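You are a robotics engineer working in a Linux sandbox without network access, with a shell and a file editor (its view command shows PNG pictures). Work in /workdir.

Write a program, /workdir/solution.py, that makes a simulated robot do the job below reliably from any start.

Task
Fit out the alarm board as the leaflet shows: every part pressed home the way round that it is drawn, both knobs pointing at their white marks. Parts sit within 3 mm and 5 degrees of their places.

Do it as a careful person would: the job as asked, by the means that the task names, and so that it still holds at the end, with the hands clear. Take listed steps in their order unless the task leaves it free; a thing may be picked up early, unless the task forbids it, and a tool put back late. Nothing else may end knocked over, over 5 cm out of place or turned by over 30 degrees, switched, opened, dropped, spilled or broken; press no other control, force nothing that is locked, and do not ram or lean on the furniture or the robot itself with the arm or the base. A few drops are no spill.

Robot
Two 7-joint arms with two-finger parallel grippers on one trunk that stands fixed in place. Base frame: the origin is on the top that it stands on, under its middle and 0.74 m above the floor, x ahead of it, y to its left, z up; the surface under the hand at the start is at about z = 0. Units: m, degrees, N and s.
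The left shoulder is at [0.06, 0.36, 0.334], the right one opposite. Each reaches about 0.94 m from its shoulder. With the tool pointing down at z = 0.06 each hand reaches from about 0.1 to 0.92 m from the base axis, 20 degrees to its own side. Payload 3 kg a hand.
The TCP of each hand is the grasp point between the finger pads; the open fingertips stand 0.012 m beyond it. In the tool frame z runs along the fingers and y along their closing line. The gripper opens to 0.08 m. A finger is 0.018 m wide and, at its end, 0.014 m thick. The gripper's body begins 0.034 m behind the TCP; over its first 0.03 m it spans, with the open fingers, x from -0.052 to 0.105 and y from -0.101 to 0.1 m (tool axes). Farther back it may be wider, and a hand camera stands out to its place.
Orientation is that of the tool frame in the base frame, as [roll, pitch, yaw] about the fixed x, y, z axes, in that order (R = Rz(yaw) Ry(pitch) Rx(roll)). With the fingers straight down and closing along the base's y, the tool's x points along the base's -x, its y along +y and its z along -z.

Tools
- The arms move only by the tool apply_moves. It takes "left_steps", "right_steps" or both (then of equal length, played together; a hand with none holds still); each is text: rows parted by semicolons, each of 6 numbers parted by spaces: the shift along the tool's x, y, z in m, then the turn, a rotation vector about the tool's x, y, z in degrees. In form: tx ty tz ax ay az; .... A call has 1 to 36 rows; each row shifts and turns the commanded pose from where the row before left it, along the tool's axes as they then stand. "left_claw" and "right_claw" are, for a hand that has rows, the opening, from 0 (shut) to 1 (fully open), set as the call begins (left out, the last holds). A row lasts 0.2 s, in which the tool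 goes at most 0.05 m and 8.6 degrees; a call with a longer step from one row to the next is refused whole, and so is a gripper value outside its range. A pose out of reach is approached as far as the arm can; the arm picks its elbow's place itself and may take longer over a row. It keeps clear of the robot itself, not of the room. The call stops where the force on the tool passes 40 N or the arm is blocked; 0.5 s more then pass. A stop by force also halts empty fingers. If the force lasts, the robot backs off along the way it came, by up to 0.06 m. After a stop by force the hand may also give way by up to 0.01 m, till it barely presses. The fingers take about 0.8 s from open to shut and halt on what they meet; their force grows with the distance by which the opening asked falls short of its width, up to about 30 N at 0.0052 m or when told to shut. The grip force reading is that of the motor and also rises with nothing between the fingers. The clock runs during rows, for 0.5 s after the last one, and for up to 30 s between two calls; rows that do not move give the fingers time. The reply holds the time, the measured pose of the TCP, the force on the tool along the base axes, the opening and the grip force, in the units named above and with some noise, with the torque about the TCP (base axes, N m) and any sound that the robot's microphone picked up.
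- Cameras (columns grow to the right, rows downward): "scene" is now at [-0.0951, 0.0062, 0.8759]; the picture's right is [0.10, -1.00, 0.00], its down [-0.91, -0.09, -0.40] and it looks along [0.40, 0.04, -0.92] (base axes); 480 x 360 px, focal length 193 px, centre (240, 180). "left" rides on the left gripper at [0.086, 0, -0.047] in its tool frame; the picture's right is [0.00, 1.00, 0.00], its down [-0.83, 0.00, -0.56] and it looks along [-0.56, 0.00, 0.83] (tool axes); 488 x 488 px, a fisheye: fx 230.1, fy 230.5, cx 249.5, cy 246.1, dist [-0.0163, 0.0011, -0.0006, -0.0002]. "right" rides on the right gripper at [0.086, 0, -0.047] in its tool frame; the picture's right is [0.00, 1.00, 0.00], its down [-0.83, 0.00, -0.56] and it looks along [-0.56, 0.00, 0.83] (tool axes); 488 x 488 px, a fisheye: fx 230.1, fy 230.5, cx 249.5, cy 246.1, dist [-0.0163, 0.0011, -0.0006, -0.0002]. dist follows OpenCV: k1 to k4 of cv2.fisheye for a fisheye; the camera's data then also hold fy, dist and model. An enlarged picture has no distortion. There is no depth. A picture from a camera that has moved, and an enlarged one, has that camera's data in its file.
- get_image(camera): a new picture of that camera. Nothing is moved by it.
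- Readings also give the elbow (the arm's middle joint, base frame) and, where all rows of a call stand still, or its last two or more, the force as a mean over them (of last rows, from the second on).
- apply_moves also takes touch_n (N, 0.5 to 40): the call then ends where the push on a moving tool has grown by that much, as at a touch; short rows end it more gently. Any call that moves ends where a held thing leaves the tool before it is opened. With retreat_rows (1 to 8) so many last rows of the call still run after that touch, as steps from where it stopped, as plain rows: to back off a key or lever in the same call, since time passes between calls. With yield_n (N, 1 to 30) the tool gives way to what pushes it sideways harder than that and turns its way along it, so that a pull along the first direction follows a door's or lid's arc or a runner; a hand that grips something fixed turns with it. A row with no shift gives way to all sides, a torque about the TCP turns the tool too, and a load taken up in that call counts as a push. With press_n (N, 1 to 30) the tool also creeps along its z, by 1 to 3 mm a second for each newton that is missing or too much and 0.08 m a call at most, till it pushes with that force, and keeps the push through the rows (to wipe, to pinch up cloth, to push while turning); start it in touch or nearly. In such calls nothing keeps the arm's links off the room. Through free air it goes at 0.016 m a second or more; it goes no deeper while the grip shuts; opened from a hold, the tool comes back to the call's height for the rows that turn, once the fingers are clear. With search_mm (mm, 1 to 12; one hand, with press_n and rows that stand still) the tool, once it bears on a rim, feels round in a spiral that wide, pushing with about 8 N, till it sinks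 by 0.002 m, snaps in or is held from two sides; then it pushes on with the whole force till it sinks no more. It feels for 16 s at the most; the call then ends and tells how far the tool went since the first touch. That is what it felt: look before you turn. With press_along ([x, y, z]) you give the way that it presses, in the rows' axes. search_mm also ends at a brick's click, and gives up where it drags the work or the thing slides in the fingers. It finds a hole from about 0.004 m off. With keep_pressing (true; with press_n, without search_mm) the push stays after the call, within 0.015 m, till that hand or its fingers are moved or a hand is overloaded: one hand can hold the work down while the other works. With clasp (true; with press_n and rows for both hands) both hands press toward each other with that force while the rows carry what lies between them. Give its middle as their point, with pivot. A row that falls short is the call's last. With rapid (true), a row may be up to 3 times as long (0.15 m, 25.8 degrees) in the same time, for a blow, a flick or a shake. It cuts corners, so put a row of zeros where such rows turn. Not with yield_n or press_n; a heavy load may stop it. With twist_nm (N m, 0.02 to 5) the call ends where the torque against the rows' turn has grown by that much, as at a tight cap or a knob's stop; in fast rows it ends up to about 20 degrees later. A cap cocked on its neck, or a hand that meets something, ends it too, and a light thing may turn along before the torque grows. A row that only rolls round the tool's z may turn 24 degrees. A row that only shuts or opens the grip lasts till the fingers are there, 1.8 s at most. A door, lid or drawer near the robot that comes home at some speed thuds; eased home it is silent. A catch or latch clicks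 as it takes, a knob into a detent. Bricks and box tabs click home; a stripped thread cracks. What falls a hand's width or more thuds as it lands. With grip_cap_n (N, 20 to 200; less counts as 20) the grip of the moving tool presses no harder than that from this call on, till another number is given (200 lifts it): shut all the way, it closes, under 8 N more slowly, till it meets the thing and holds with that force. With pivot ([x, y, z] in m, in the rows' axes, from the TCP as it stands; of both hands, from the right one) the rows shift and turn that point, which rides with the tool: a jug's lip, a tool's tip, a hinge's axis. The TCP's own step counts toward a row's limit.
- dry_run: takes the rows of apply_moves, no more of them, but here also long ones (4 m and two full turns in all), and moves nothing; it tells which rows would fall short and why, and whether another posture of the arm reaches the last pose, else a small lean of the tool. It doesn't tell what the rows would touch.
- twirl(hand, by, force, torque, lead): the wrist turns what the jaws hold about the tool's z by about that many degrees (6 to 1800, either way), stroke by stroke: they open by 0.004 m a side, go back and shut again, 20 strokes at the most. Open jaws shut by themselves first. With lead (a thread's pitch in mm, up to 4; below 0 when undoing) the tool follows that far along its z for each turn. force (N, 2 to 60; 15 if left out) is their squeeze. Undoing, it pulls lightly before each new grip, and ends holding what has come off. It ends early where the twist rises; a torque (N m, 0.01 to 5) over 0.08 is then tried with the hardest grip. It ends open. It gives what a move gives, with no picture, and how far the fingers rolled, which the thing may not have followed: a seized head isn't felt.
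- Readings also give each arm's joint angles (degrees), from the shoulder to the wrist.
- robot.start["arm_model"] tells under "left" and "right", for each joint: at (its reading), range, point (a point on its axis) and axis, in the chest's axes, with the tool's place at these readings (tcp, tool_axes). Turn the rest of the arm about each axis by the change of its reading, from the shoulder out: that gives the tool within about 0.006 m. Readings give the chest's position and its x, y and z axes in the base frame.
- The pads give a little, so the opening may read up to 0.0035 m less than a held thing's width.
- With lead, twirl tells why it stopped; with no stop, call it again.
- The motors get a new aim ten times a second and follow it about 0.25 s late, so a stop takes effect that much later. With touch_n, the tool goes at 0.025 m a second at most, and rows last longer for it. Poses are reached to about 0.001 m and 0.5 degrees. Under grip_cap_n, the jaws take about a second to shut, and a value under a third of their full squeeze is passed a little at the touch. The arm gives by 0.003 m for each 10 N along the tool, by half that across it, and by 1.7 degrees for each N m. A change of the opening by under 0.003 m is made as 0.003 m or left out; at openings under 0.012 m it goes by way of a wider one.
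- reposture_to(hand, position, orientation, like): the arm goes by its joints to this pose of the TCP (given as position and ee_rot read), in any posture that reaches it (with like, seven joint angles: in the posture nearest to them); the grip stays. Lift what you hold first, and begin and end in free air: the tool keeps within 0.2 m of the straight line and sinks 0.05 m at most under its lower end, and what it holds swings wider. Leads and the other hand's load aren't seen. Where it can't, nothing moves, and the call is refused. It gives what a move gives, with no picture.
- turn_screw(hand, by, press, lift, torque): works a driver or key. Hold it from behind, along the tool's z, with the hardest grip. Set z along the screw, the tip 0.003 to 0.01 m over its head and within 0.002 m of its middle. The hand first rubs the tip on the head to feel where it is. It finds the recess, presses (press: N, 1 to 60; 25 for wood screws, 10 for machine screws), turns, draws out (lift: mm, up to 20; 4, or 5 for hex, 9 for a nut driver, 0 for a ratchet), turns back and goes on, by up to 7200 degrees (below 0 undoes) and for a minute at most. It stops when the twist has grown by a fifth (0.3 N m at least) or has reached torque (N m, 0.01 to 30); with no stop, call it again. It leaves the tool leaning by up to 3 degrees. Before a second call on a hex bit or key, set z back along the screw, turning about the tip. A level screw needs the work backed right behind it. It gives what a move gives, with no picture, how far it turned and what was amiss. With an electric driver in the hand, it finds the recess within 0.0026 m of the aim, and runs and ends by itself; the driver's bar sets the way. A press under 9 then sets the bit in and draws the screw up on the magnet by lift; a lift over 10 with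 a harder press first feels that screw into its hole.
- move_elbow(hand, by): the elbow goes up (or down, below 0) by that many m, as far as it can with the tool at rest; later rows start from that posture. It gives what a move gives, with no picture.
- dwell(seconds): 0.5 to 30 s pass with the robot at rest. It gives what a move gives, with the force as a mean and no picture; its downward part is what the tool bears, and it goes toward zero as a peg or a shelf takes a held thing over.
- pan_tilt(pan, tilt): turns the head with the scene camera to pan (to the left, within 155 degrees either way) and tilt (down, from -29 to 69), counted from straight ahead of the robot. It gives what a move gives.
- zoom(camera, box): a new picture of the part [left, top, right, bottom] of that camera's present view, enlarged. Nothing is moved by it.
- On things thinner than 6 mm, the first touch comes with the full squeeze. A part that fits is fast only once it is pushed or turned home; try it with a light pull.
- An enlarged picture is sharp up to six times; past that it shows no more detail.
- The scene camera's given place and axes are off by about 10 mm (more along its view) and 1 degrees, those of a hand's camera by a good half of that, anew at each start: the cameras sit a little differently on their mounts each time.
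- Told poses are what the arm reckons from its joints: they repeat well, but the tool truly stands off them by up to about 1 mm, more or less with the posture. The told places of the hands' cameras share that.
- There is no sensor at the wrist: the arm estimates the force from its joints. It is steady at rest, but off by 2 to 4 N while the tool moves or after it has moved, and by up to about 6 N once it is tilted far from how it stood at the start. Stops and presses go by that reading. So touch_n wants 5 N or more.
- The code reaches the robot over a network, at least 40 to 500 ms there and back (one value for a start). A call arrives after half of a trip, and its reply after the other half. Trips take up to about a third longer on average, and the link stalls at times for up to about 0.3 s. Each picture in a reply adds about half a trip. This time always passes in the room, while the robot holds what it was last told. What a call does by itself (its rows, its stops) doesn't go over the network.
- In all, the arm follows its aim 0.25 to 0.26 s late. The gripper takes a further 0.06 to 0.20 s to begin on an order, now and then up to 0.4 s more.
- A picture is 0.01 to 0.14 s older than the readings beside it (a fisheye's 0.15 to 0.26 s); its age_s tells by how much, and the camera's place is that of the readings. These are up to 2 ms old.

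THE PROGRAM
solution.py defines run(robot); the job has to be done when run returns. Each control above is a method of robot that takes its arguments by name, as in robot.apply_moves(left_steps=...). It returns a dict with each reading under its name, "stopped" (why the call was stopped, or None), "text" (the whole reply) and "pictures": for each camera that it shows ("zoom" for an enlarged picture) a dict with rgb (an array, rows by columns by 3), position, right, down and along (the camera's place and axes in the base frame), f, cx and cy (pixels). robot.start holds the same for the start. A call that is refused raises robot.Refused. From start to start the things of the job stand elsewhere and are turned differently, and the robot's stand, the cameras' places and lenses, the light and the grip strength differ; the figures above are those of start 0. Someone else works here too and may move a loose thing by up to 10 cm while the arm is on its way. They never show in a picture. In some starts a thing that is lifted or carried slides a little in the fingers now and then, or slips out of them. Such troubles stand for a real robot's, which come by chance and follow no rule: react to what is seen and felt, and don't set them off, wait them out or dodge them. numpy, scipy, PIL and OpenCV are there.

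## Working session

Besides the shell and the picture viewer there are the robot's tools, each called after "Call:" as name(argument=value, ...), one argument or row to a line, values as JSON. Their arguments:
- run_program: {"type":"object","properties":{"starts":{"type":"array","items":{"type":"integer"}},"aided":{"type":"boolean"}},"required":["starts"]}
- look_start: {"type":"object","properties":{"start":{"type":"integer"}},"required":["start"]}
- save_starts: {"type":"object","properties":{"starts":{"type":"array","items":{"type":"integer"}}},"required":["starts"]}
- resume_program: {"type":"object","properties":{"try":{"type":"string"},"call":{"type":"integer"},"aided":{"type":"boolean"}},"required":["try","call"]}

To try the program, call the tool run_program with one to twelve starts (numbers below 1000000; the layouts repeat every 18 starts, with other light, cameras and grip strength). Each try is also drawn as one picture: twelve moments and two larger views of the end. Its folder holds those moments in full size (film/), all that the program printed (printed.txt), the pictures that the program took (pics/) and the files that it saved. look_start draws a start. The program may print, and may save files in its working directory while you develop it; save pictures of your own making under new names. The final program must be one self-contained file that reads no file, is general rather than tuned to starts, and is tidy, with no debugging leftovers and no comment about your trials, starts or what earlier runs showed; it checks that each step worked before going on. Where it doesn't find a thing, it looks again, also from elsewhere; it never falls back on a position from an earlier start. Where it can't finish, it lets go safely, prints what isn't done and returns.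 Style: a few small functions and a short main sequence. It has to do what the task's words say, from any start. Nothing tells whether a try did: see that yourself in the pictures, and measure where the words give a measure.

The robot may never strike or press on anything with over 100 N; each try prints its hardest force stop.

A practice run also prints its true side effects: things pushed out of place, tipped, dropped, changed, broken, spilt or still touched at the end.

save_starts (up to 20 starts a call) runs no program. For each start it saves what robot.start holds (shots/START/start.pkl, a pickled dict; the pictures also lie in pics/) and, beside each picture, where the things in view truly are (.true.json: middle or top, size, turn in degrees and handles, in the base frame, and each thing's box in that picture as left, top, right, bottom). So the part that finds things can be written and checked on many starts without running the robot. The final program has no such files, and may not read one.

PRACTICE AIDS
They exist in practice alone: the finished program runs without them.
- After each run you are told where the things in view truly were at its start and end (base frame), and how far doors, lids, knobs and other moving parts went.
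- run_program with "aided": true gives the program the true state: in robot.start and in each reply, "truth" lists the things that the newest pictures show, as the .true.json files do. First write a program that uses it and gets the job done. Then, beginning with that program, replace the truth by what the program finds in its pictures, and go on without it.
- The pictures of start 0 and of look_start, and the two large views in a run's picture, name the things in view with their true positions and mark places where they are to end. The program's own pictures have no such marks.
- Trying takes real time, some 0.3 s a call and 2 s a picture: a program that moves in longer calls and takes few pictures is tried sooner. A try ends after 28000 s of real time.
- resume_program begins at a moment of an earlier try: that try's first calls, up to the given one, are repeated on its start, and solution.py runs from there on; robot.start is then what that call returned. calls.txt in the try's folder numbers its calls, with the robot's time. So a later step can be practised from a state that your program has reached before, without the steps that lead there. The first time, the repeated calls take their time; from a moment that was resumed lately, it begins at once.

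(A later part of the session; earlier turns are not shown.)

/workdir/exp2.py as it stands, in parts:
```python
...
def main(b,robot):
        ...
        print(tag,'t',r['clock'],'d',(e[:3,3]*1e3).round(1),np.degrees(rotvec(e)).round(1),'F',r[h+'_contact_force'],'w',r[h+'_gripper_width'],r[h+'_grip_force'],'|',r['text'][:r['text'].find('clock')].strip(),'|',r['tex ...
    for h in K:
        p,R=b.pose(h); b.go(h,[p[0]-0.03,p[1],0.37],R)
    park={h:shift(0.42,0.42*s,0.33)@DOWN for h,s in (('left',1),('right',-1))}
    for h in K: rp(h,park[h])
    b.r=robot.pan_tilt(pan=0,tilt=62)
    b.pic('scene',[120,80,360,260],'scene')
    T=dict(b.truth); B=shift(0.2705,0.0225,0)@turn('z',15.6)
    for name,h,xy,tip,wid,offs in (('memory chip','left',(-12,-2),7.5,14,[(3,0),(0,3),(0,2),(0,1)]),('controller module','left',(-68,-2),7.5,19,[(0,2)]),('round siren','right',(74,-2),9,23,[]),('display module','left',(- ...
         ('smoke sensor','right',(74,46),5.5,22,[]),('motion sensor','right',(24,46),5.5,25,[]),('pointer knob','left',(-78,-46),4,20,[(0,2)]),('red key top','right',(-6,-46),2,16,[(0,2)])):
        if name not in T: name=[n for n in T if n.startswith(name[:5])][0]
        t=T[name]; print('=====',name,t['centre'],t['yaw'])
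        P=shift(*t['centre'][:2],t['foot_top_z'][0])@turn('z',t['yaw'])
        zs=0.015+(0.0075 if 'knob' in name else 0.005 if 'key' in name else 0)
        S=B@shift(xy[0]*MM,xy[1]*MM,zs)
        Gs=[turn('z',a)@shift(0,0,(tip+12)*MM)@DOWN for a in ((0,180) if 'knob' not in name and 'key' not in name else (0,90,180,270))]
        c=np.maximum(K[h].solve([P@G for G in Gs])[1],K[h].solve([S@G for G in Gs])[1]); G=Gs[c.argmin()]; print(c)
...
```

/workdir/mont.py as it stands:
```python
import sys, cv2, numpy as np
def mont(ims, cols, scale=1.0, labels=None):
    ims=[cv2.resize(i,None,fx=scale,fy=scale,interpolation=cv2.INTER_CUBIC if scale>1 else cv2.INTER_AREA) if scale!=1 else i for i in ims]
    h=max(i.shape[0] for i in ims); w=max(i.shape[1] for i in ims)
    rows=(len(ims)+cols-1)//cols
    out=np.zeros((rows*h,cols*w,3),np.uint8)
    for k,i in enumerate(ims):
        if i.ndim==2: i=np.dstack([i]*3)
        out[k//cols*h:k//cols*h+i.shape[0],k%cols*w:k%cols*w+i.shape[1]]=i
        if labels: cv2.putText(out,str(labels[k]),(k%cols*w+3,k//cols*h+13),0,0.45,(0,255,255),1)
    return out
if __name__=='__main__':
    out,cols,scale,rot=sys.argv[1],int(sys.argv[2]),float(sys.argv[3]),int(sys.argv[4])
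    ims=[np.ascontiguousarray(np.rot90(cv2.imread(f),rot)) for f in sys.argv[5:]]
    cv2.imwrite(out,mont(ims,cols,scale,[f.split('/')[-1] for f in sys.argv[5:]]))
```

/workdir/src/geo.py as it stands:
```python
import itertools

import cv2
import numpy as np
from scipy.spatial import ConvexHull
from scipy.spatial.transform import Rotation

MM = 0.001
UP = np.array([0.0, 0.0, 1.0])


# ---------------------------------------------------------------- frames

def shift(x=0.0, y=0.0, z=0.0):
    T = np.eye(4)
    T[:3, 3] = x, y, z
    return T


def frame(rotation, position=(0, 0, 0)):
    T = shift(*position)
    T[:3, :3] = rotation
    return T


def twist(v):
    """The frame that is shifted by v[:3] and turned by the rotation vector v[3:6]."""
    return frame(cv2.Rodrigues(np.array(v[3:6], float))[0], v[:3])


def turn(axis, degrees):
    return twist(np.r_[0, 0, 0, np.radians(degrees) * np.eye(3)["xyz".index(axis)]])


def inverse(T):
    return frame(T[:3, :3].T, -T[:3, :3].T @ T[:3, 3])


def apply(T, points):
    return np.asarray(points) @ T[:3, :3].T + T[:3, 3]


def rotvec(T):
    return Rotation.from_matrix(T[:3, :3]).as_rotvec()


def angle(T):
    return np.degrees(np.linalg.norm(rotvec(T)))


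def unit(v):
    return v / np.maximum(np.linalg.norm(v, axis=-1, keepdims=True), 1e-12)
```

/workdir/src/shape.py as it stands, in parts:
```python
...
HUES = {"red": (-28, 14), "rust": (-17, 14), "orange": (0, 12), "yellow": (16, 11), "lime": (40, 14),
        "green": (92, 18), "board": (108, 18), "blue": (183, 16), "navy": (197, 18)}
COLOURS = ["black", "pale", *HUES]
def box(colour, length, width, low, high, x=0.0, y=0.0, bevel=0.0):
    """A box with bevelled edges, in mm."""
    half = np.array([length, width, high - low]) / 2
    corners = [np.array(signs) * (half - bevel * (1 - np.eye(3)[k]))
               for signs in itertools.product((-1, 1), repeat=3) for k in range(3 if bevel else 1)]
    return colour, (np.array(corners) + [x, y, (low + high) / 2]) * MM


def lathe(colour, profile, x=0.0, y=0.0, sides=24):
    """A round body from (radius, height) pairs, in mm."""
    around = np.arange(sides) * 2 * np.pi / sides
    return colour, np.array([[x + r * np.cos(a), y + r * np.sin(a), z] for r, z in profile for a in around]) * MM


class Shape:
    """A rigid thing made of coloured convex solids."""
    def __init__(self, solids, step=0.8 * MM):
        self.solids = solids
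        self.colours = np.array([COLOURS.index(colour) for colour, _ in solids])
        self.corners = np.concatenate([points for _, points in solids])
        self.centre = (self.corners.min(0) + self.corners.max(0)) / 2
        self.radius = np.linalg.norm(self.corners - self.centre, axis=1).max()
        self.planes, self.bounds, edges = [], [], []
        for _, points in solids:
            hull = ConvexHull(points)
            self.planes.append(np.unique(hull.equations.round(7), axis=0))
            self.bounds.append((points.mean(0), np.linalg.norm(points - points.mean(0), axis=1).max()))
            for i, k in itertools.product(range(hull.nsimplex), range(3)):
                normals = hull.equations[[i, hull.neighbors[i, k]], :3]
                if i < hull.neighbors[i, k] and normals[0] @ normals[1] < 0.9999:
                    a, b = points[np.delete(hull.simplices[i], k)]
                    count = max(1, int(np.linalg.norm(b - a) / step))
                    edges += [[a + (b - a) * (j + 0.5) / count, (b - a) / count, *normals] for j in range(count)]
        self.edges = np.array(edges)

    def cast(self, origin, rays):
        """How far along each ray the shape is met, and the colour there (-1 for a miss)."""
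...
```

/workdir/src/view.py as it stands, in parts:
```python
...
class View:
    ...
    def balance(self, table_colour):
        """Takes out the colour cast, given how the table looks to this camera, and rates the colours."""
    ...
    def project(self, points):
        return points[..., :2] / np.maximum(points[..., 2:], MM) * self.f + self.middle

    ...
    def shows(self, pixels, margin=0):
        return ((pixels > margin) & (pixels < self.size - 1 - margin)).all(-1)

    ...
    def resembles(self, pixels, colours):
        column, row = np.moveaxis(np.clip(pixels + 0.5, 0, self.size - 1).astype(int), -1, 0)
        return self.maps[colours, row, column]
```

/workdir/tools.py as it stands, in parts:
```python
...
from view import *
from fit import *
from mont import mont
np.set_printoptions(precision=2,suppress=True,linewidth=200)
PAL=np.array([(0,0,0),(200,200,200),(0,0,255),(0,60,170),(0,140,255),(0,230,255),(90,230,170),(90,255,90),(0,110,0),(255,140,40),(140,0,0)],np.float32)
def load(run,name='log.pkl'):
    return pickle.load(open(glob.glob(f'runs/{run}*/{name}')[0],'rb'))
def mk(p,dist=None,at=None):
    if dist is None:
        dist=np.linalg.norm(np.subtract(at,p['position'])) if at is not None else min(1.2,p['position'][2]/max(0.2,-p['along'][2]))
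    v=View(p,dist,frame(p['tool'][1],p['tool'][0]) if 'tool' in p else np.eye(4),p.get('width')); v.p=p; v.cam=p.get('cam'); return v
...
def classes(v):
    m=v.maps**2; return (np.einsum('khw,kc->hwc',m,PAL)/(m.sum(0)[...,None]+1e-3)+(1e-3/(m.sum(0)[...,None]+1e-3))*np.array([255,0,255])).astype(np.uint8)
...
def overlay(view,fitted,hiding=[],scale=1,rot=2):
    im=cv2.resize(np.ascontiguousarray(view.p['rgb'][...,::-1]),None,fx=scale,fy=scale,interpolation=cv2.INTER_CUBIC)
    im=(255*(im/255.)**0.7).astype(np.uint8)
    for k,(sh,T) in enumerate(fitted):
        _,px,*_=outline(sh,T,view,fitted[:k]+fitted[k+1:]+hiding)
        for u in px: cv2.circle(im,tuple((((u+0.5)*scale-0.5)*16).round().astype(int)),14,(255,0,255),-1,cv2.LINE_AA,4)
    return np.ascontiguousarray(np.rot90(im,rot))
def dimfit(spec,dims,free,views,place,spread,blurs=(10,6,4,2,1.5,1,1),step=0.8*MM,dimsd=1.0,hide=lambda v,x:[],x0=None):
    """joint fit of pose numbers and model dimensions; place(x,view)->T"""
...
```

View /workdir/tmp/a.png

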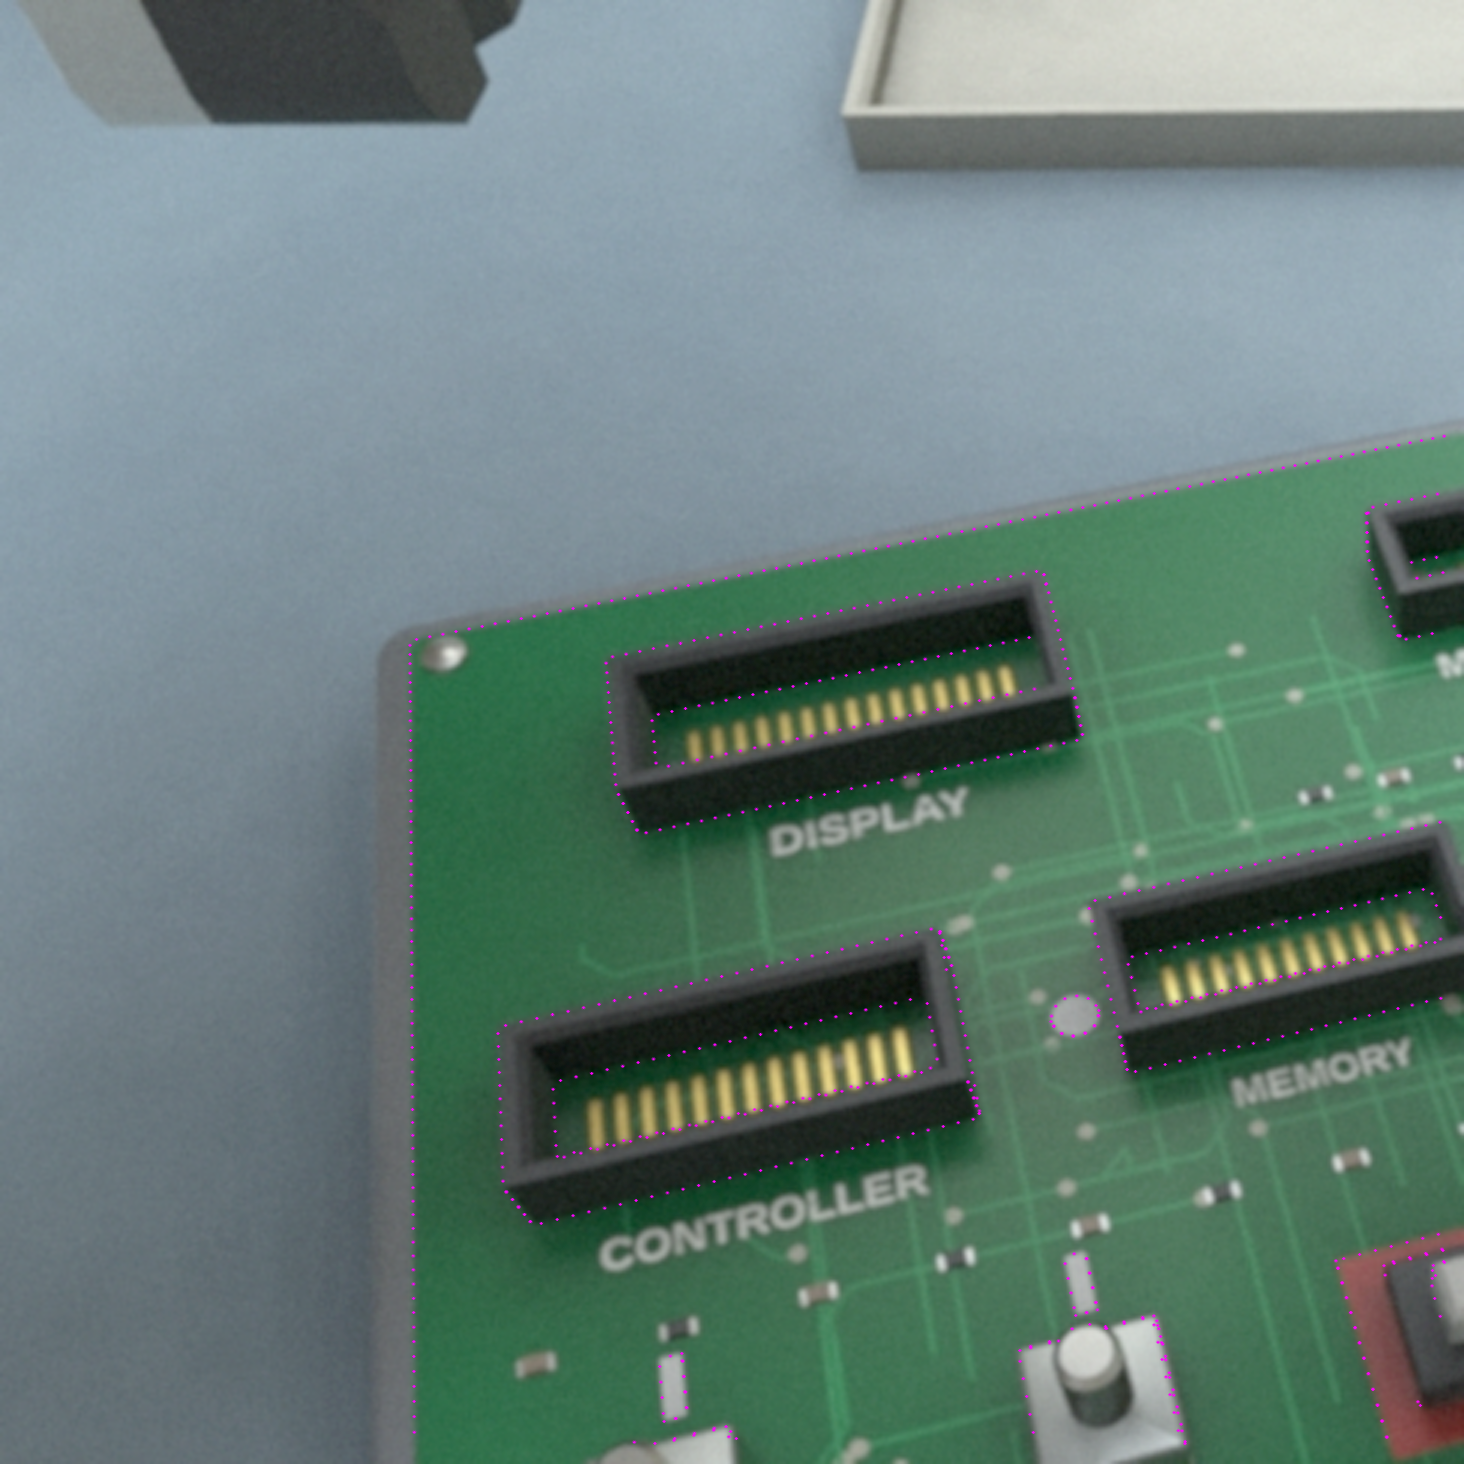

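```bash
cd /workdir && python3 - <<'E'
s=open('src/shape.py').read()
s=s.replace('''"blue": (183, 16), "navy": (197, 18)}''','''"blue": (190, 22)}''')
s=s.replace('''        self.edges = np.array(edges)
''','''        self.edges, self.patterns = np.array(edges), {}
''')
s+='''
    def pattern(self, direction):
        """Points, colours and weights that tell the shape from a direction: for each colour, in it and around it."""
        if direction not in self.patterns:
            toward, step = unit(np.array(direction, float)), max(0.8 * MM, self.radius / 40)
            span = np.arange(-self.radius - 4 * step, self.radius + 4 * step, step)
            sideways = unit(np.cross(toward, [0.37, 0.84, 0.4]))
            rays = (span[:, None, None] * sideways + span[:, None] * np.cross(toward, sideways) - toward).reshape(-1, 3)
            depth, seen = self.cast(self.centre + toward, rays)
            points = self.centre + toward + rays * np.where(seen < 0, 1, depth)[:, None]
            chosen, total = [], 0
            for colour in np.unique(seen[seen >= 0]):
                inside = seen == colour
                around = ndimage.distance_transform_edt(~inside.reshape(len(span), -1)).ravel() < 4.5
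                around &= ~inside & ((seen >= 0) | (COLOURS[colour] != "pale"))
                if min(inside.sum(), around.sum()) > 5:
                    total += inside.sum() ** 0.5
                    for sign, index in ((1, np.flatnonzero(inside)), (-1, np.flatnonzero(around))):
                        index = index[(np.arange(48) * 0.618034 % 1 * len(index)).astype(int)]
                        chosen.append((points[index], np.full(48, colour), np.full(48, sign * inside.sum() ** 0.5 / 48)))
            points, colours, weights = map(np.concatenate, zip(*chosen))
            self.patterns[direction] = points.astype(np.float32), colours, weights / total
        return self.patterns[direction]
'''
open('src/shape.py','w').write(s)
s=open('src/geo.py').read()
s=s.replace('from scipy.spatial import ConvexHull','from scipy import ndimage\nfrom scipy.spatial import ConvexHull')
open('src/geo.py','w').write(s)
s=open('tools.py').read()
s=s.replace(',(140,0,0)]',']').replace('from fit import *','from fit import *\nfrom search import *')
open('tools.py','w').write(s)
E
cat > src/search.py <<'E'
from shape import *
# ---------------------------------------------------------------- searching pictures for shapes

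def match(shape, poses, views, sparse=1):
    """How well the colours in the pictures agree with the shape at each pose, from 0 to 1."""
    total, shown = np.zeros(len(poses)), np.zeros(len(poses))
    for view in views:
        T = (inverse(view.pose) @ poses).astype(np.float32)
        middles = T[:, :3, :3] @ shape.centre + T[:, :3, 3]
        inside = np.flatnonzero(view.shows(view.project(middles)))
        toward = np.rint(-3 * np.einsum("nij,ni->nj", T[inside, :3, :3], unit(middles[inside]))).astype(int)
        _, first, group = np.unique(toward @ [100, 10, 1], return_index=True, return_inverse=True)
        for k, direction in enumerate(toward[first]):
            points, colours, weights = (row[::sparse] for row in shape.pattern(tuple(direction)))
            rows = inside[group == k]
            pixels = view.project(points @ T[rows, :3, :3].transpose(0, 2, 1) + T[rows, None, :3, 3])
            visible = view.shows(pixels)
            total[rows] += (view.resembles(pixels, colours) * visible) @ weights * sparse
            shown[rows] += visible.mean(1)
    return total / np.maximum(shown, 0.9)


def jitter(shape, pose, steps):
    """The pose shifted and turned about the shape's middle by each row of steps, in the base's axes."""
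    poses = np.tile(np.eye(4), (len(steps), 1, 1))
    poses[:, :3, :3] = Rotation.from_rotvec(steps[:, 3:]).as_matrix() @ pose[:3, :3]
    poses[:, :3, 3] = apply(pose, shape.centre) + steps[:, :3] - poses[:, :3, :3] @ shape.centre
    return poses


def polish(shape, pose, views, spread, prior=0.01):
    """The pose nearby at which the colours agree best, and its score."""
    random, spread = np.random.default_rng(0), np.array(spread, float)
    mean, width = np.zeros(6), spread
    for _ in range(6):
        steps = mean + width * random.normal(size=(120, 6))
        scores = match(shape, jitter(shape, pose, steps), views) - prior * ((steps / (spread + 1e-9)) ** 2).sum(1)
        best = steps[np.argsort(-scores)[:12]]
        mean, width = best.mean(0), 0.7 * best.std(0) + 0.25 * width
    pose = jitter(shape, pose, mean[None])
    return pose[0], match(shape, pose, views)[0]


def likely_spots(shape, spots, views, most):
    """Those spots at which the colours of the shape stand out most from their surroundings."""
    _, colours, weights = shape.pattern((0, 0, 3))
    mix = np.bincount(colours, np.abs(weights), len(COLOURS)) * (np.array(COLOURS) != "pale")
    response = np.zeros(len(spots))
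    for view in views:
        share = np.tensordot(mix, view.maps, 1).astype(np.float32)
        near, far = (cv2.blur(share, (int(k * shape.radius * view.scale),) * 2) for k in (1.1, 3))
        pixels = view.pixels(spots)
        inside = view.shows(pixels)
        column, row = pixels[inside].astype(int).T
        response[inside] = np.maximum(response[inside], (near - far)[row, column])
    best = np.argsort(-response)[:most]
    return spots[best[response[best] > 0.2 * response.max(initial=0.01)]]


def search(shape, views, spots, ups, most=500, keep=4):
    """The best (score, pose) pairs for a shape that rests over one of the spots with one of the given sides up."""
    spots = likely_spots(shape, spots, views, most)
    yaws = [turn("z", yaw) for yaw in np.linspace(0, 360, 36 if shape.radius > 0.03 else 18, endpoint=False)]
    turns = []
    for up, yaw in itertools.product(ups, yaws):
        T = yaw @ upended(up)
        turns.append(shift(*-apply(T, shape.centre)[:2], -apply(T, shape.corners)[:, 2].min()) @ T)
    poses = np.tile(turns, (len(spots), 1, 1))
    poses[:, :3, 3] += np.repeat(spots, len(turns), 0)
    scores, found = match(shape, poses, views, sparse=3), []
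    middles = poses[:, :3, :3] @ shape.centre + poses[:, :3, 3]
    while len(found) < keep and scores.max(initial=0) > 0.1:
        best = scores.argmax()
        found.append(polish(shape, poses[best], views, [2 * MM, 2 * MM, 1.5 * MM, 0.12, 0.12, 0.2])[::-1])
        near = np.linalg.norm(middles - middles[best], axis=1) < shape.radius
        alike = (poses[:, :3, :3] * poses[best, :3, :3]).sum((1, 2)) > 2.2
        scores = np.where(near & alike, 0, scores - 0.03 * near)
    return sorted(found, key=lambda pair: -pair[0])


def upended(up):
    """The turn that brings a side of a thing to the top."""
    axis = np.cross(up, UP)
    return twist(np.r_[0, 0, 0, np.arccos(np.clip(up[2], -1, 1)) * (unit(axis) if axis.any() else np.eye(3)[0])])
E
cat > specs.py <<'E'
from tools import *
def plug(l,w): return ('black',np.r_[box('black',l-1.6,w-1.6,0,0)[1],box('black',l,w,0.8,7)[1]])
def plate(c,l,w,lo,hi,r=0.8): return (c,np.r_[box(c,l-2*r,w,lo,hi)[1],box(c,l,w-2*r,lo,hi)[1]])
S={}
S['memory']=(dict(L=37,W=13,H=12,dx=-13.5,dr=2.5,pw=14,p0=6.,p1=9.,pl=34.5),lambda d:[plug(33,11),box('black',d['L'],d['W'],7,d['H'],0,0,0.3),lathe('pale',[(d['dr'],d['H']),(d['dr'],d['H']+0.05)],d['dx'],0,12)])
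S['controller']=(dict(L=44,W=18.5,z1=8.6,hl=38,hw=2.5,hx=2,hy=8,H=17,ux=-18,ul=9,uw=8,uh=13,cs=9.8,cz=9.6,cx=0,qx=10.5,ql=3.5,qw=6,qz=10.5),lambda d:[plug(38,13),plate('blue',d['L'],d['W'],7,d['z1']),*[box('black',d['hl'],d['hw'],d['z1'],d['H'],d['hx'],g*d['hy']) for g in(-1,1)],
   box('pale',d['ul'],d['uw'],d['z1'],d['uh'],d['ux'],0,0.5),lathe('black',[(d['cs']/2,d['z1']),(d['cs']/2,d['cz'])],d['cx'],0,4),box('pale',d['ql'],d['qw'],d['z1'],d['qz'],d['qx'],0,0.3)])
S['display']=(dict(L=80,W=36,z1=8.6,bl=71,bw=25,H=17,sl=64,sw=15.5,wx=-19,wl=39,wy=15.5,ww=2.5,wz=11),lambda d:[plug(44,14),plate('board',d['L'],d['W'],7,d['z1']),box('black',d['bl'],d['bw'],d['z1'],d['H'],0,0,0.3),box('lime',d['sl'],d['sw'],d['H'],d['H']+0.1),box('pale',d['wl'],d['ww'],d['z1'],d['wz'],d['wx'],d['wy'])])
S['relay']=(dict(L=22,W=17,H=24,z0=7),lambda d:[plug(16,11),box('blue',d['L'],d['W'],d['z0'],d['H'],0,0,0.4)])
S['siren']=(dict(R=11.5,H=23,ch=1,z0=7),lambda d:[plug(12,12),lathe('black',[(d['R'],d['z0']),(d['R'],d['H']-d['ch']),(d['R']-d['ch'],d['H'])])])
S['motion']=(dict(L=33,W=25,z1=8.6,bx=-4,bl=23.5,z2=12.5,R=11,H=28,zc=17,tx=12,ty=5,tl=6,tz=13.6),lambda d:[plug(20,9),plate('board',d['L'],d['W'],7,d['z1']),box('pale',d['bl'],d['bl'],d['z1'],d['z2'],d['bx'],0,0.3),
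   lathe('pale',[(d['R'],d['z2'])]+[(d['R']*np.cos(a),d['zc']+(d['H']-d['zc'])*np.sin(a)) for a in np.radians([0,22,45,68,89])],d['bx'],0,20),*[box('orange',d['tl'],d['tl'],d['z1'],d['tz'],d['tx'],g*d['ty'],0.3) for g in(-1,1)]])
S['smoke']=(dict(L=33,W=22,z1=8.6,cx=-5.5,R=10.3,z2=13,R2=10,z3=17,R3=7.8,H=24,tx=11.5,ty=3.5,tl=7,tz=13.6),lambda d:[plug(24,12),plate('blue',d['L'],d['W'],7,d['z1']),lathe('rust',[(d['R'],d['z1']),(d['R'],d['z2'])],d['cx']),
   lathe('pale',[(d['R2'],d['z2']),(d['R2'],d['z3']),(d['R3'],d['H'])],d['cx']),box('blue',d['tl'],d['tl'],d['z1'],d['tz'],d['tx'],d['ty'],0.3)])
S['terminal']=(dict(L=16,W=22,H=24,z0=7,hy=7,hw=4.4,h0=10.5,h1=15.5,sr=2.3,sy=7),lambda d:[plug(9,16),box('green',d['L'],d['W'],d['z0'],d['H'],0,0,0.5),*[box('black',0.1,d['hw'],d['h0'],d['h1'],d['L']/2,g*d['hy']) for g in(-1,0,1)],*[lathe('pale',[(d['sr'],d['H']),(d['sr'],d['H']+0.1)],0,g*d['sy'],10) for g in(-1,0,1)]])
S['knob']=(dict(R=10,H=16,R1=9.2,z1=14.5,R0=10,pw=2,p0=0.3,p1=9.2,s0=2,s1=14),lambda d:[lathe('black',[(d['R0'],0),(d['R'],d['z1']),(d['R1'],d['H'])]),box('pale',d['pw'],d['p1']-d['p0'],d['H'],d['H']+0.1,0,(d['p0']+d['p1'])/2),box('pale',d['pw'],0.4,d['s0'],d['s1'],0,10)])
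S['key']=(dict(L=16,H=12,z1=10.5,T=14,L0=16),lambda d:[('red',np.r_[box('red',d['L0'],d['L0'],0,0)[1][::2],box('red',d['L'],d['L'],d['z1'],d['z1'])[1][::2],box('red',d['T'],d['T'],d['H'],d['H'])[1][::2]])])
cal,tc,B0=pickle.load(open('tmp/cal0.pkl','rb'))
def mk0(p,**k):
    v=mk(p,**k).balance(tc[p['cam']]); v.pose=v.tool@cal[v.cam]@inverse(v.tool)@v.told; return v
UPS=np.r_[np.eye(3)[::-1],-np.eye(3)]
E
cat > t5.py <<'E'
from specs import *
L=load('004')
out={};ims=[]
for i,n in enumerate(['memory','controller','display','relay','knob','siren','motion','smoke','terminal','key']):
    V=[mk0(p) for p in L[10+4*i:14+4*i]]
    c=V[0].pose[:3,3]+V[0].pose[:3,2]*(V[0].pose[2,3]-0.015)/-V[0].pose[2,2]
    spots=np.array([[c[0]+a,c[1]+b,0.004] for a in np.arange(-.02,.02,.004) for b in np.arange(-.02,.02,.004)])
    d,spec=S[n]; sh=Shape(spec(d)); t=time.time()
    F=search(sh,V[1:3],spots,UPS); T=F[0][1]
    print(n,round(time.time()-t,1),[round(f[0],2) for f in F],apply(T,sh.centre)*1e3,Rotation.from_matrix(T[:3,:3]).as_euler('xyz',degrees=True))
    G=range(4)
    def place(x,v): k=6+3*V.index(v); return inverse(shift(*x[k:k+3])@v.pose)@T@twist(x[:6])
    sp=np.r_[[3e-3]*3,[0.1]*3,[2e-4]*12]
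    x,_,_=dimfit(spec,d,[],V,place,sp,blurs=(10,6,4))
    x,d,sh=dimfit(spec,d,[k for k in d if k not in ('pw','p0','p1','pl') or n=='knob'],V,place,sp,x0=x,blurs=(6,4,3,2,1.5,1,1))
    T2=T@twist(x[:6]); print('   ',T2[:3,3]*1e3,Rotation.from_matrix(T2[:3,:3]).as_euler('xyz',degrees=True))
    out[n]=(T2,d); ims.append(overlay(V[2],[(sh,place(x,V[2]))]))
pickle.dump(out,open('tmp/parts004.pkl','wb'))
cv2.imwrite('tmp/a.png',mont(ims,4,1))
E
time python3 t5.py
```

```text
memory 0.2 [np.float64(0.68), np.float64(0.51), np.float64(0.51), np.float64(0.46)] [352.19 284.87  10.26] [  -6.91    2.81 -166.74]
found 0.58 rms 1.75 
found 0.62 rms 0.63 L=38.11(0.30) W=13.80 H=11.73 dx=-13.70(0.49) dr=1.42(0.25)
    [351.56 285.95   5.35] [  -5.97   -0.36 -171.54]
controller 0.4 [np.float64(0.3), np.float64(0.29), np.float64(0.28), np.float64(0.25)] [342.54 249.69  12.89] [-93.28   3.61 164.8 ]
found 0.13 rms 2.16 
found 0.16 rms 0.94 L=45.19(0.61) W=18.69(0.45) z1=9.71(0.17) hl=37.98(0.69) hw=3.63(0.28) hx=1.83(0.43) hy=8.78 H=17.10 ux=-17.90(0.84) ul=9.05(0.96) uw=7.99(1.00) uh=12.96(0.97) cs=9.81(1.00) cz=9.62(1.00) cx=0.01(1.00) qx=10.47(1.00) ql=3.51(1.00) qw=5.94(1.00) qz=10.32(1.00)
    [342.83 258.96  13.24] [-95.1   -1.25 162.78]
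display 0.8 [np.float64(0.14), np.float64(0.14), np.float64(0.13), np.float64(0.07)] [413.54 239.84  44.1 ] [-63.01  86.62 -65.44]
found 0.18 rms 2.08 
found 0.18 rms 1.02 L=82.75(0.75) W=38.04(0.41) z1=8.93(0.16) bl=70.90(0.95) bw=24.88(0.75) H=17.26(0.25) sl=64.00(1.00) sw=15.50(1.00) wx=-18.91(0.97) wl=39.00(0.99) wy=15.88(0.61) ww=2.62(0.84) wz=11.09(0.41)
    [403.45 241.35  43.8 ] [-57.04  83.32 -58.03]
relay 0.2 [np.float64(0.48), np.float64(0.39), np.float64(0.38), np.float64(0.37)] [326.23 363.8   15.62] [ 95.02  86.   -93.41]
found 0.13 rms 1.97 
found 0.16 rms 0.79 L=22.25(0.41) W=16.78(0.22) H=24.18(0.78) z0=6.59(0.80)
    [338.58 362.63  15.5 ] [ 89.    80.15 -91.34]
knob 0.2 [np.float64(0.28), np.float64(0.27), np.float64(0.23), np.float64(0.17)] [254.66 290.46  14.3 ] [ 93.96  -5.83 120.28]
found 0.09 rms 2.24 
found 0.11 rms 0.96 R=7.91(1.00) H=15.85(0.49) R1=7.36(0.44) z1=14.36(1.00) R0=10.60 pw=1.76(0.38) p0=0.30(1.00) p1=9.46(0.72) s0=2.09(0.31) s1=13.85(0.69)
    [248.22 287.99  10.61] [ 96.    -5.93 120.71]
siren 0.2 [np.float64(0.65), np.float64(0.61), np.float64(0.44), np.float64(0.43)] [ 337.4  -185.03   15.23] [143.13  84.81  -8.15]
found 0.14 rms 2.25 
found 0.15 rms 0.75 R=11.77(0.15) H=23.03(0.23) ch=1.88(0.29) z0=6.82(0.26)
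    [ 348.85 -179.26   15.46] [167.23  82.64  14.37]
motion 0.3 [np.float64(0.74), np.float64(0.74), np.float64(0.68), np.float64(0.63)] [ 417.43 -140.5    20.54] [-57.02 -83.56  54.05]
found 0.14 rms 2.18 
found 0.31 rms 0.92 L=32.20(0.73) W=25.02(0.23) z1=7.66 bx=-1.16(0.23) bl=22.86 z2=12.59(0.19) R=11.27 H=29.40 zc=18.82(0.24) tx=12.77(0.37) ty=5.51(0.17) tl=5.97(0.25) tz=12.76(0.19)
    [ 427.61 -141.85   22.57] [-108.36  -85.66   99.52]
smoke 0.3 [np.float64(0.52), np.float64(0.41), np.float64(0.36), np.float64(0.35)] [ 403.62 -214.02   20.12] [122.45  85.63 -92.15]
found 0.08 rms 2.29 
found 0.12 rms 0.87 L=33.51(0.52) W=20.12(0.38) z1=9.43(0.19) cx=-5.52(0.26) R=10.37(0.22) z2=11.75(0.21) R2=9.67 z3=17.34(0.67) R3=7.96(0.15) H=23.57(0.23) tx=12.24(0.56) ty=1.35(0.47) tl=6.94(0.84) tz=12.99(0.20)
    [ 412.94 -219.7    21.03] [137.68  79.7  -77.95]
terminal 0.3 [np.float64(0.39), np.float64(0.38), np.float64(0.38), np.float64(0.37)] [430.12 -92.21  14.8 ] [179.46  -2.98  39.28]
found 0.14 rms 1.98 
found 0.17 rms 0.67 L=16.34 W=22.77(0.38) H=22.90(0.45) z0=6.65(0.41) hy=6.88(0.54) hw=4.85(0.72) h0=10.40(0.91) h1=15.56(0.94) sr=2.30(1.00) sy=7.00(1.00)
    [430.17 -93.47  26.97] [179.76 -10.97  47.37]
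key 0.1 [np.float64(0.86), np.float64(0.63), np.float64(0.61), np.float64(0.48)] [ 237.13 -318.63    7.32] [179.39   3.62  63.31]
found 0.81 rms 1.02 
found 0.83 rms 0.50 L=14.94(0.26) H=12.00(1.00) z1=12.03(0.77) T=14.00(1.00) L0=15.90
    [ 234.22 -318.71   16.36] [-177.43   -2.95   60.33]
real	0m9.461s
user	0m9.243s
sys	0m0.180s
```

View /workdir/tmp/a.png

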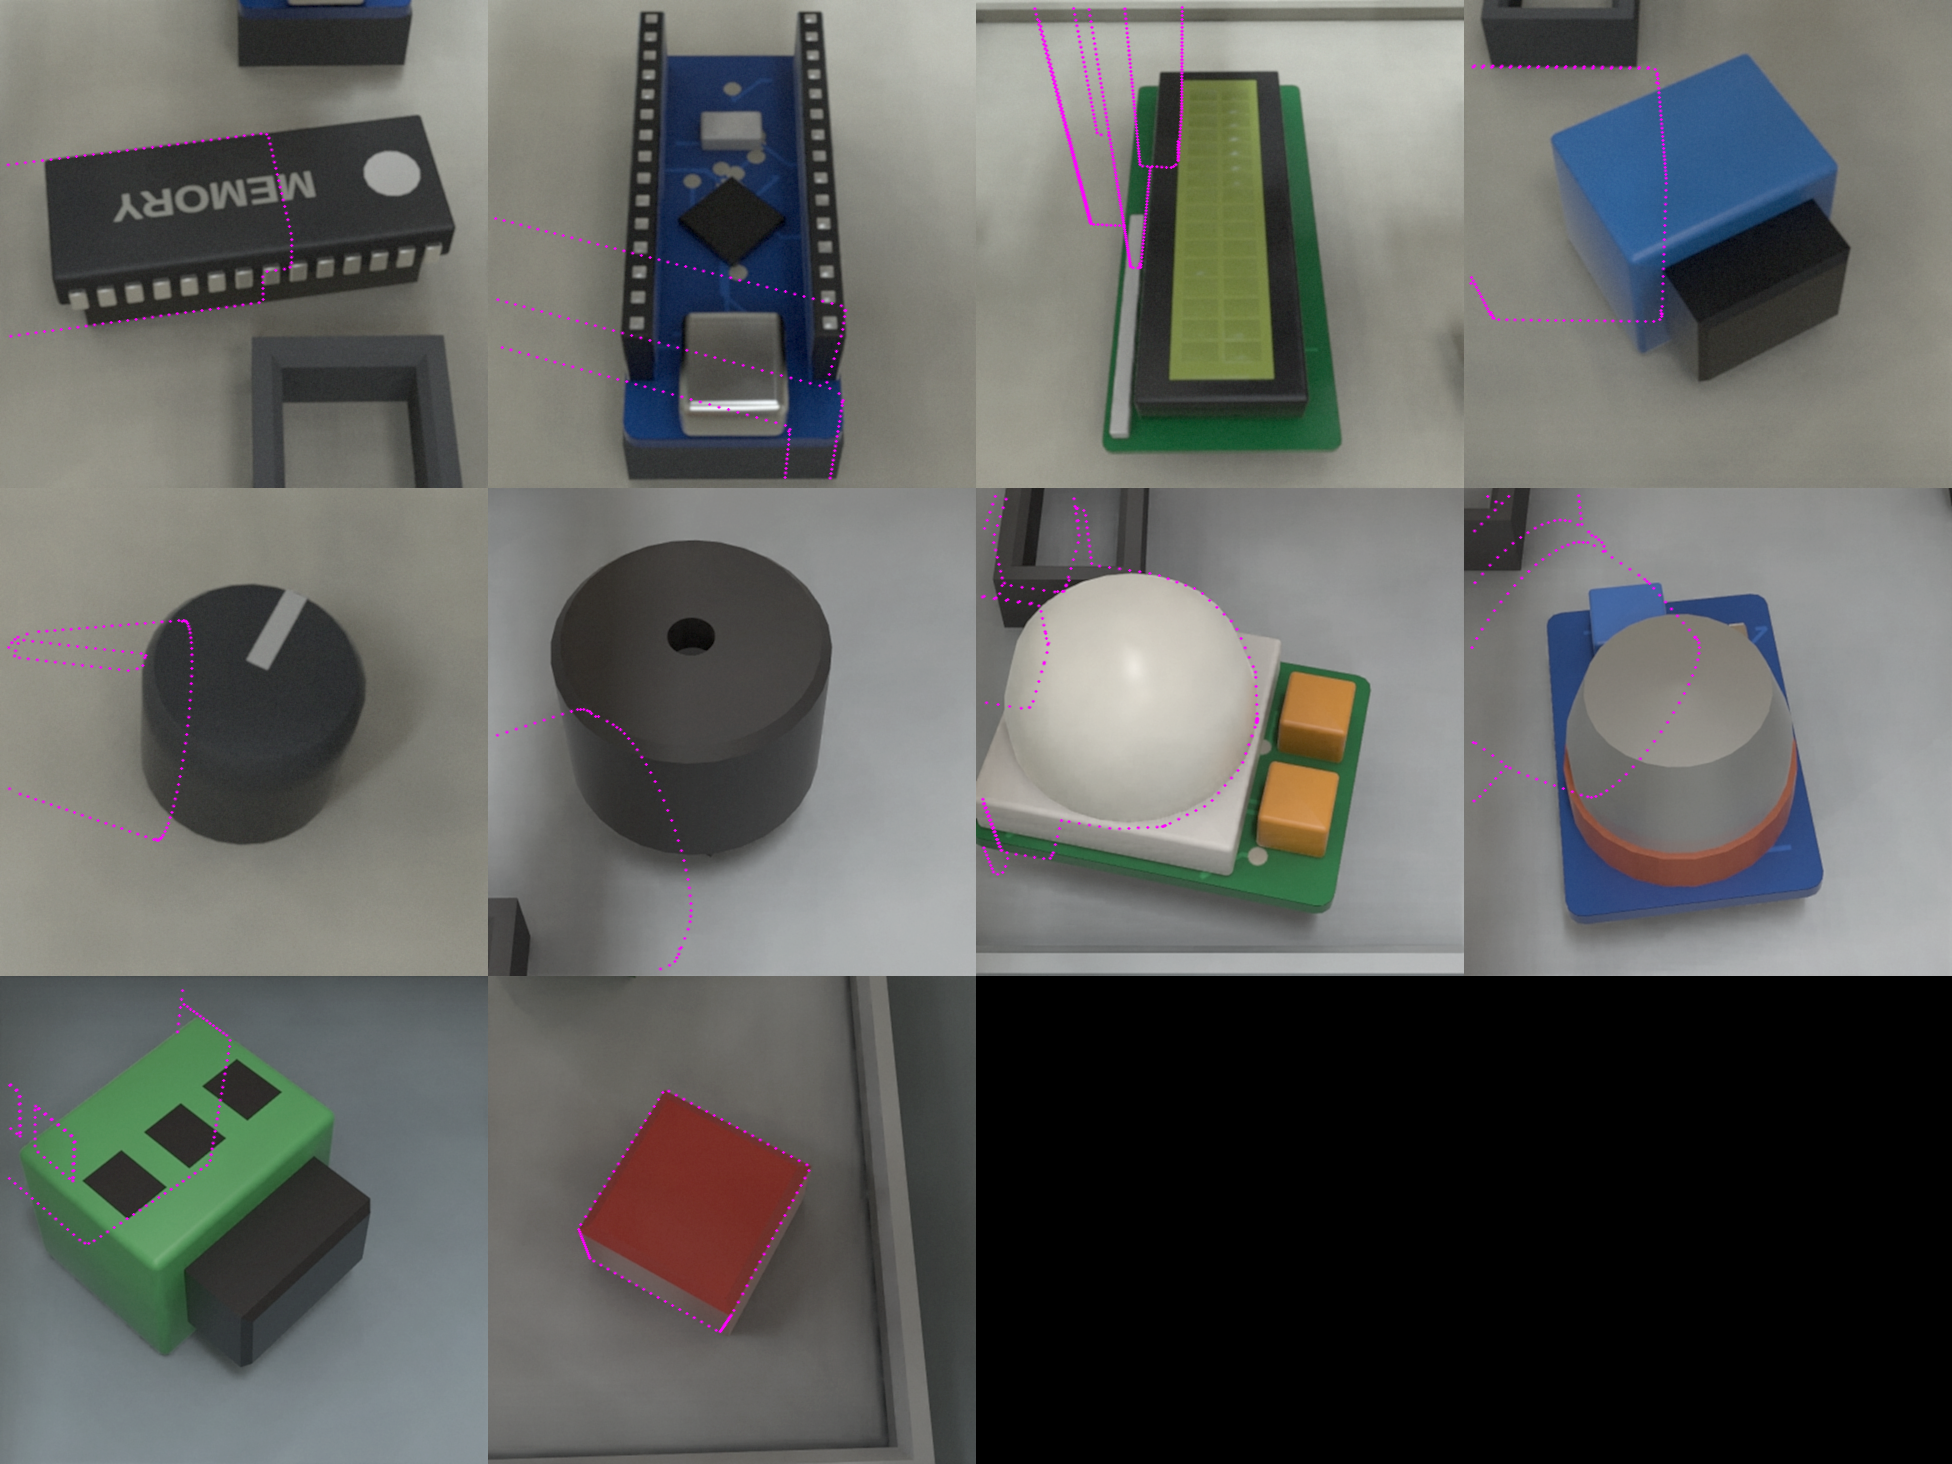

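```bash
cd /workdir && python3 -c "
from specs import *
L=load('004'); p=L[11]; print([k for k in p]); print(p.get('tool'), p['position'],p['along'])
for p in L[10:14]:
    v=mk0(p); print(v.pixels(np.array([[0.337,0.282,0.011]])), mk(p).pixels(np.array([[0.337,0.282,0.011]])))
print(cal)
"
```

```text
['position', 'right', 'down', 'along', 'f', 'cx', 'cy', 'age_s', 'rgb', 'tag', 'cam', 'box', 'tool', 'width', 'truth']
(array([0.36, 0.28, 0.06]), array([[-1., -0., -0.],
       [-0.,  1.,  0.],
       [ 0.,  0., -1.]])) [0.27 0.28 0.11] [ 0.56  0.   -0.83]
[[237.26 258.6 ]] [[237.28 253.4 ]]
[[236.21 265.76]] [[236.08 242.99]]
[[249.93 266.06]] [[249.36 243.34]]
[[241.33 263.3 ]] [[242.58 239.22]]
{'left': array([[ 1.  ,  0.  , -0.  , -0.  ],
       [-0.  ,  1.  ,  0.  , -0.  ],
       [ 0.  , -0.  ,  1.  ,  0.01],
       [ 0.  ,  0.  ,  0.  ,  1.  ]]), 'right': array([[ 1.  ,  0.  ,  0.02, -0.01],
       [-0.  ,  1.  , -0.01, -0.  ],
       [-0.02,  0.01,  1.  ,  0.01],
       [ 0.  ,  0.  ,  0.  ,  1.  ]])}
```

```bash
cd /workdir && python3 -c "
from specs import *
L=load('004'); V=[mk0(p) for p in L[10:14]]
d,spec=S['memory']; sh=Shape(spec(d)); T=shift(0.337,0.282,0.005)@turn('z',8)
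print([match(sh,T[None],[v]) for v in V], V[1].scale, V[1].f)
P,c,w=sh.pattern((0,0,3)); print(P.min(0),P.max(0),np.bincount(c,np.abs(w)))
c=V[0].pose[:3,3]+V[0].pose[:3,2]*(V[0].pose[2,3]-0.015)/-V[0].pose[2,2]; print(c)
spots=np.array([[c[0]+a,c[1]+b,0.004] for a in np.arange(-.02,.02,.004) for b in np.arange(-.02,.02,.004)])
print(likely_spots(sh,spots,V[1:3],500)[:,:2].T*1e3)
"
```

```text
[array([0.54]), array([0.24]), array([0.48]), array([0.56])] 8674.896857670981 1134.7
[-0.02 -0.01  0.01] [0.02 0.01 0.01] [1.66 0.34]
[0.37 0.28 0.02]
[[349.12 365.12 361.12 349.12 373.12 369.12 357.12 353.12 373.12 365.12 361.12 373.12 369.12 365.12 369.12 349.12 349.12 357.12 353.12 373.12 361.12 353.12 369.12 373.12 365.12 369.12 373.12 373.12
  373.12 365.12 357.12 369.12 365.12 369.12 369.12 361.12 361.12 349.12 353.12 365.12 361.12 349.12 357.12 365.12 353.12 373.12]
 [278.39 282.39 282.39 282.39 282.39 282.39 282.39 282.39 278.39 286.39 286.39 286.39 278.39 278.39 286.39 274.39 286.39 286.39 286.39 274.39 278.39 278.39 274.39 270.39 274.39 270.39 290.39 266.39
  262.39 270.39 278.39 290.39 290.39 266.39 262.39 274.39 290.39 270.39 274.39 266.39 270.39 290.39 290.39 262.39 290.39 294.39]]
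```

```bash
cd /workdir && python3 - <<'E'
s=open('tools.py').read()
s=s.replace("min(1.2,p['position'][2]/max(0.2,-p['along'][2]))","dist0(p)")
s=s.replace("def mk(","""def ray0(p):
    h,w=p['rgb'].shape[:2]; return np.array(p['along'])+np.array(p['right'])*(w/2-p['cx'])/p['f']+np.array(p['down'])*(h/2-p['cy'])/p['f']
def dist0(p): return min(1.2,(p['position'][2]-0.012)/max(0.2,-ray0(p)[2]))
def aim(p): return p['position']+ray0(p)*dist0(p)
def mk(""")
open('tools.py','w').write(s)
s=open('src/search.py').read()
s=s.replace("pixels = view.pixels(spots)","pixels = view.pixels(spots + 0.01 * UP)")
open('src/search.py','w').write(s)
s=open('t5.py').read()
s=s.replace("c=V[0].pose[:3,3]+V[0].pose[:3,2]*(V[0].pose[2,3]-0.015)/-V[0].pose[2,2]","c=aim(V[0].p); cl+=[np.rot90(classes(v),2) for v in V]").replace("out={};","cl=[];out={};").replace("[round(f[0],2) for f in F]","np.array([f[0] for f in F])")
s+="cv2.imwrite('tmp/b.png',mont(cl,8,0.4))\n"
open('t5.py','w').write(s)
E
time python3 t5.py
```

```text
memory 0.3 [0.78 0.61 0.6  0.58] [349.57 284.62  11.43] [  -9.12    2.11 -169.68]
found 0.58 rms 1.74 
found 0.64 rms 0.64 L=37.93(0.29) W=13.80 H=11.72 dx=-14.02(0.42) dr=2.52(0.30)
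    [349.   285.57   5.42] [  -5.96   -0.33 -171.54]
controller 0.5 [0.49 0.36 0.35 0.3 ] [319.89 249.81  13.18] [ 91.09  -2.72 -77.51]
found 0.35 rms 1.71 
found 0.36 rms 0.60 L=44.04(0.30) W=19.83(0.28) z1=8.52 hl=37.94(0.90) hw=1.72(0.56) hx=1.89(0.46) hy=9.04(0.27) H=17.36(0.18) ux=-18.00(1.00) ul=9.00(1.00) uw=8.00(1.00) uh=13.00(1.00) cs=9.80(1.00) cz=9.60(1.00) cx=0.00(1.00) qx=10.50(1.00) ql=3.50(1.00) qw=6.00(1.00) qz=10.50(1.00)
    [331.   250.35  14.43] [101.81  -0.85 -89.58]
display 0.8 [0.67 0.6  0.27 0.23] [397.01 254.88  14.39] [ -2.56   0.09 -89.58]
found 0.88 rms 0.97 
found 0.90 rms 0.52 L=79.88(0.15) W=35.83 z1=7.00 bl=70.71 bw=24.83 H=15.05 sl=63.94 sw=15.14 wx=-17.96(0.20) wl=39.83(0.38) wy=15.56 ww=2.55 wz=7.53(0.48)
    [397.24 256.     7.77] [ -0.07   0.05 -89.58]
relay 0.3 [0.82 0.8  0.72 0.72] [308.89 363.92  13.5 ] [ -85.16   -0.61 -149.73]
found 0.83 rms 0.97 
found 0.85 rms 0.56 L=21.84 W=16.90 H=24.07 z0=7.17
    [303.16 374.7   13.59] [ -90.37   -0.08 -149.8 ]
knob 0.2 [0.75 0.75 0.73 0.7 ] [242.66 283.42  12.95] [-176.46   -5.09   99.47]
found 0.93 rms 1.04 
found 0.94 rms 0.53 R=9.92 H=16.00(1.00) R1=9.20(1.00) z1=15.11(0.18) R0=9.96 pw=2.08(1.00) p0=0.30(1.00) p1=9.20(1.00) s0=2.74(0.94) s1=14.00(1.00)
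    [243.14 283.21  20.31] [-179.88   -0.1   100.16]
siren 0.2 [0.62 0.62 0.61 0.59] [ 323.66 -201.62   16.94] [178.04   1.25 -93.38]
found 0.81 rms 1.36 
found 0.93 rms 0.51 R=11.49 H=22.16(0.71) ch=1.84(0.71) z0=5.19
    [ 324.07 -199.06   32.27] [179.88   0.03 -94.34]
motion 0.5 [0.8  0.75 0.56 0.48] [ 406.01 -138.73   18.88] [ -1.95  -1.34 167.99]
found 0.74 rms 1.34 
found 0.85 rms 0.44 L=32.84 W=24.89 z1=8.66 bx=-4.00 bl=22.91 z2=13.63 R=10.46 H=26.35(0.23) zc=18.62(0.30) tx=11.94 ty=4.99 tl=6.04 tz=13.71
    [ 405.62 -138.32    5.33] [ -0.1   -0.09 168.14]
smoke 0.5 [0.53 0.39 0.38 0.33] [ 402.76 -215.67   21.61] [-175.64   89.35  -32.16]
found 0.08 rms 2.09 
found 0.11 rms 0.91 L=34.04(0.49) W=21.18(0.30) z1=8.81(0.15) cx=-5.16(0.26) R=9.05(0.16) z2=12.79(0.16) R2=8.91 z3=16.88(0.98) R3=8.69 H=23.41(0.18) tx=12.03(0.55) ty=1.79(0.46) tl=6.37(0.83) tz=12.99(0.20)
    [ 412.74 -220.86   20.65] [161.    83.51 -55.27]
terminal 0.3 [0.75 0.69 0.52 0.42] [418.69 -79.36   9.87] [67.84 86.77 25.15]
found 0.85 rms 1.08 
found 0.86 rms 0.54 L=15.94 W=21.80 H=24.06 z0=7.17 hy=7.00(1.00) hw=4.40(1.00) h0=10.50(1.00) h1=15.50(1.00) sr=2.50 sy=6.96
    [410.42 -72.     8.41] [174.52  89.51 131.67]
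key 0.1 [0.96 0.93 0.9  0.86] [ 236.34 -318.31    9.56] [  -0.78   -0.47 -123.39]
found 0.79 rms 1.09 
found 0.79 rms 0.28 L=15.93 H=12.03(1.00) z1=11.11(0.71) T=14.02(1.00) L0=15.94(0.23)
    [ 234.15 -318.62    5.21] [  -0.09    0.07 -119.95]
real	0m11.157s
user	0m10.927s
sys	0m0.224s
```

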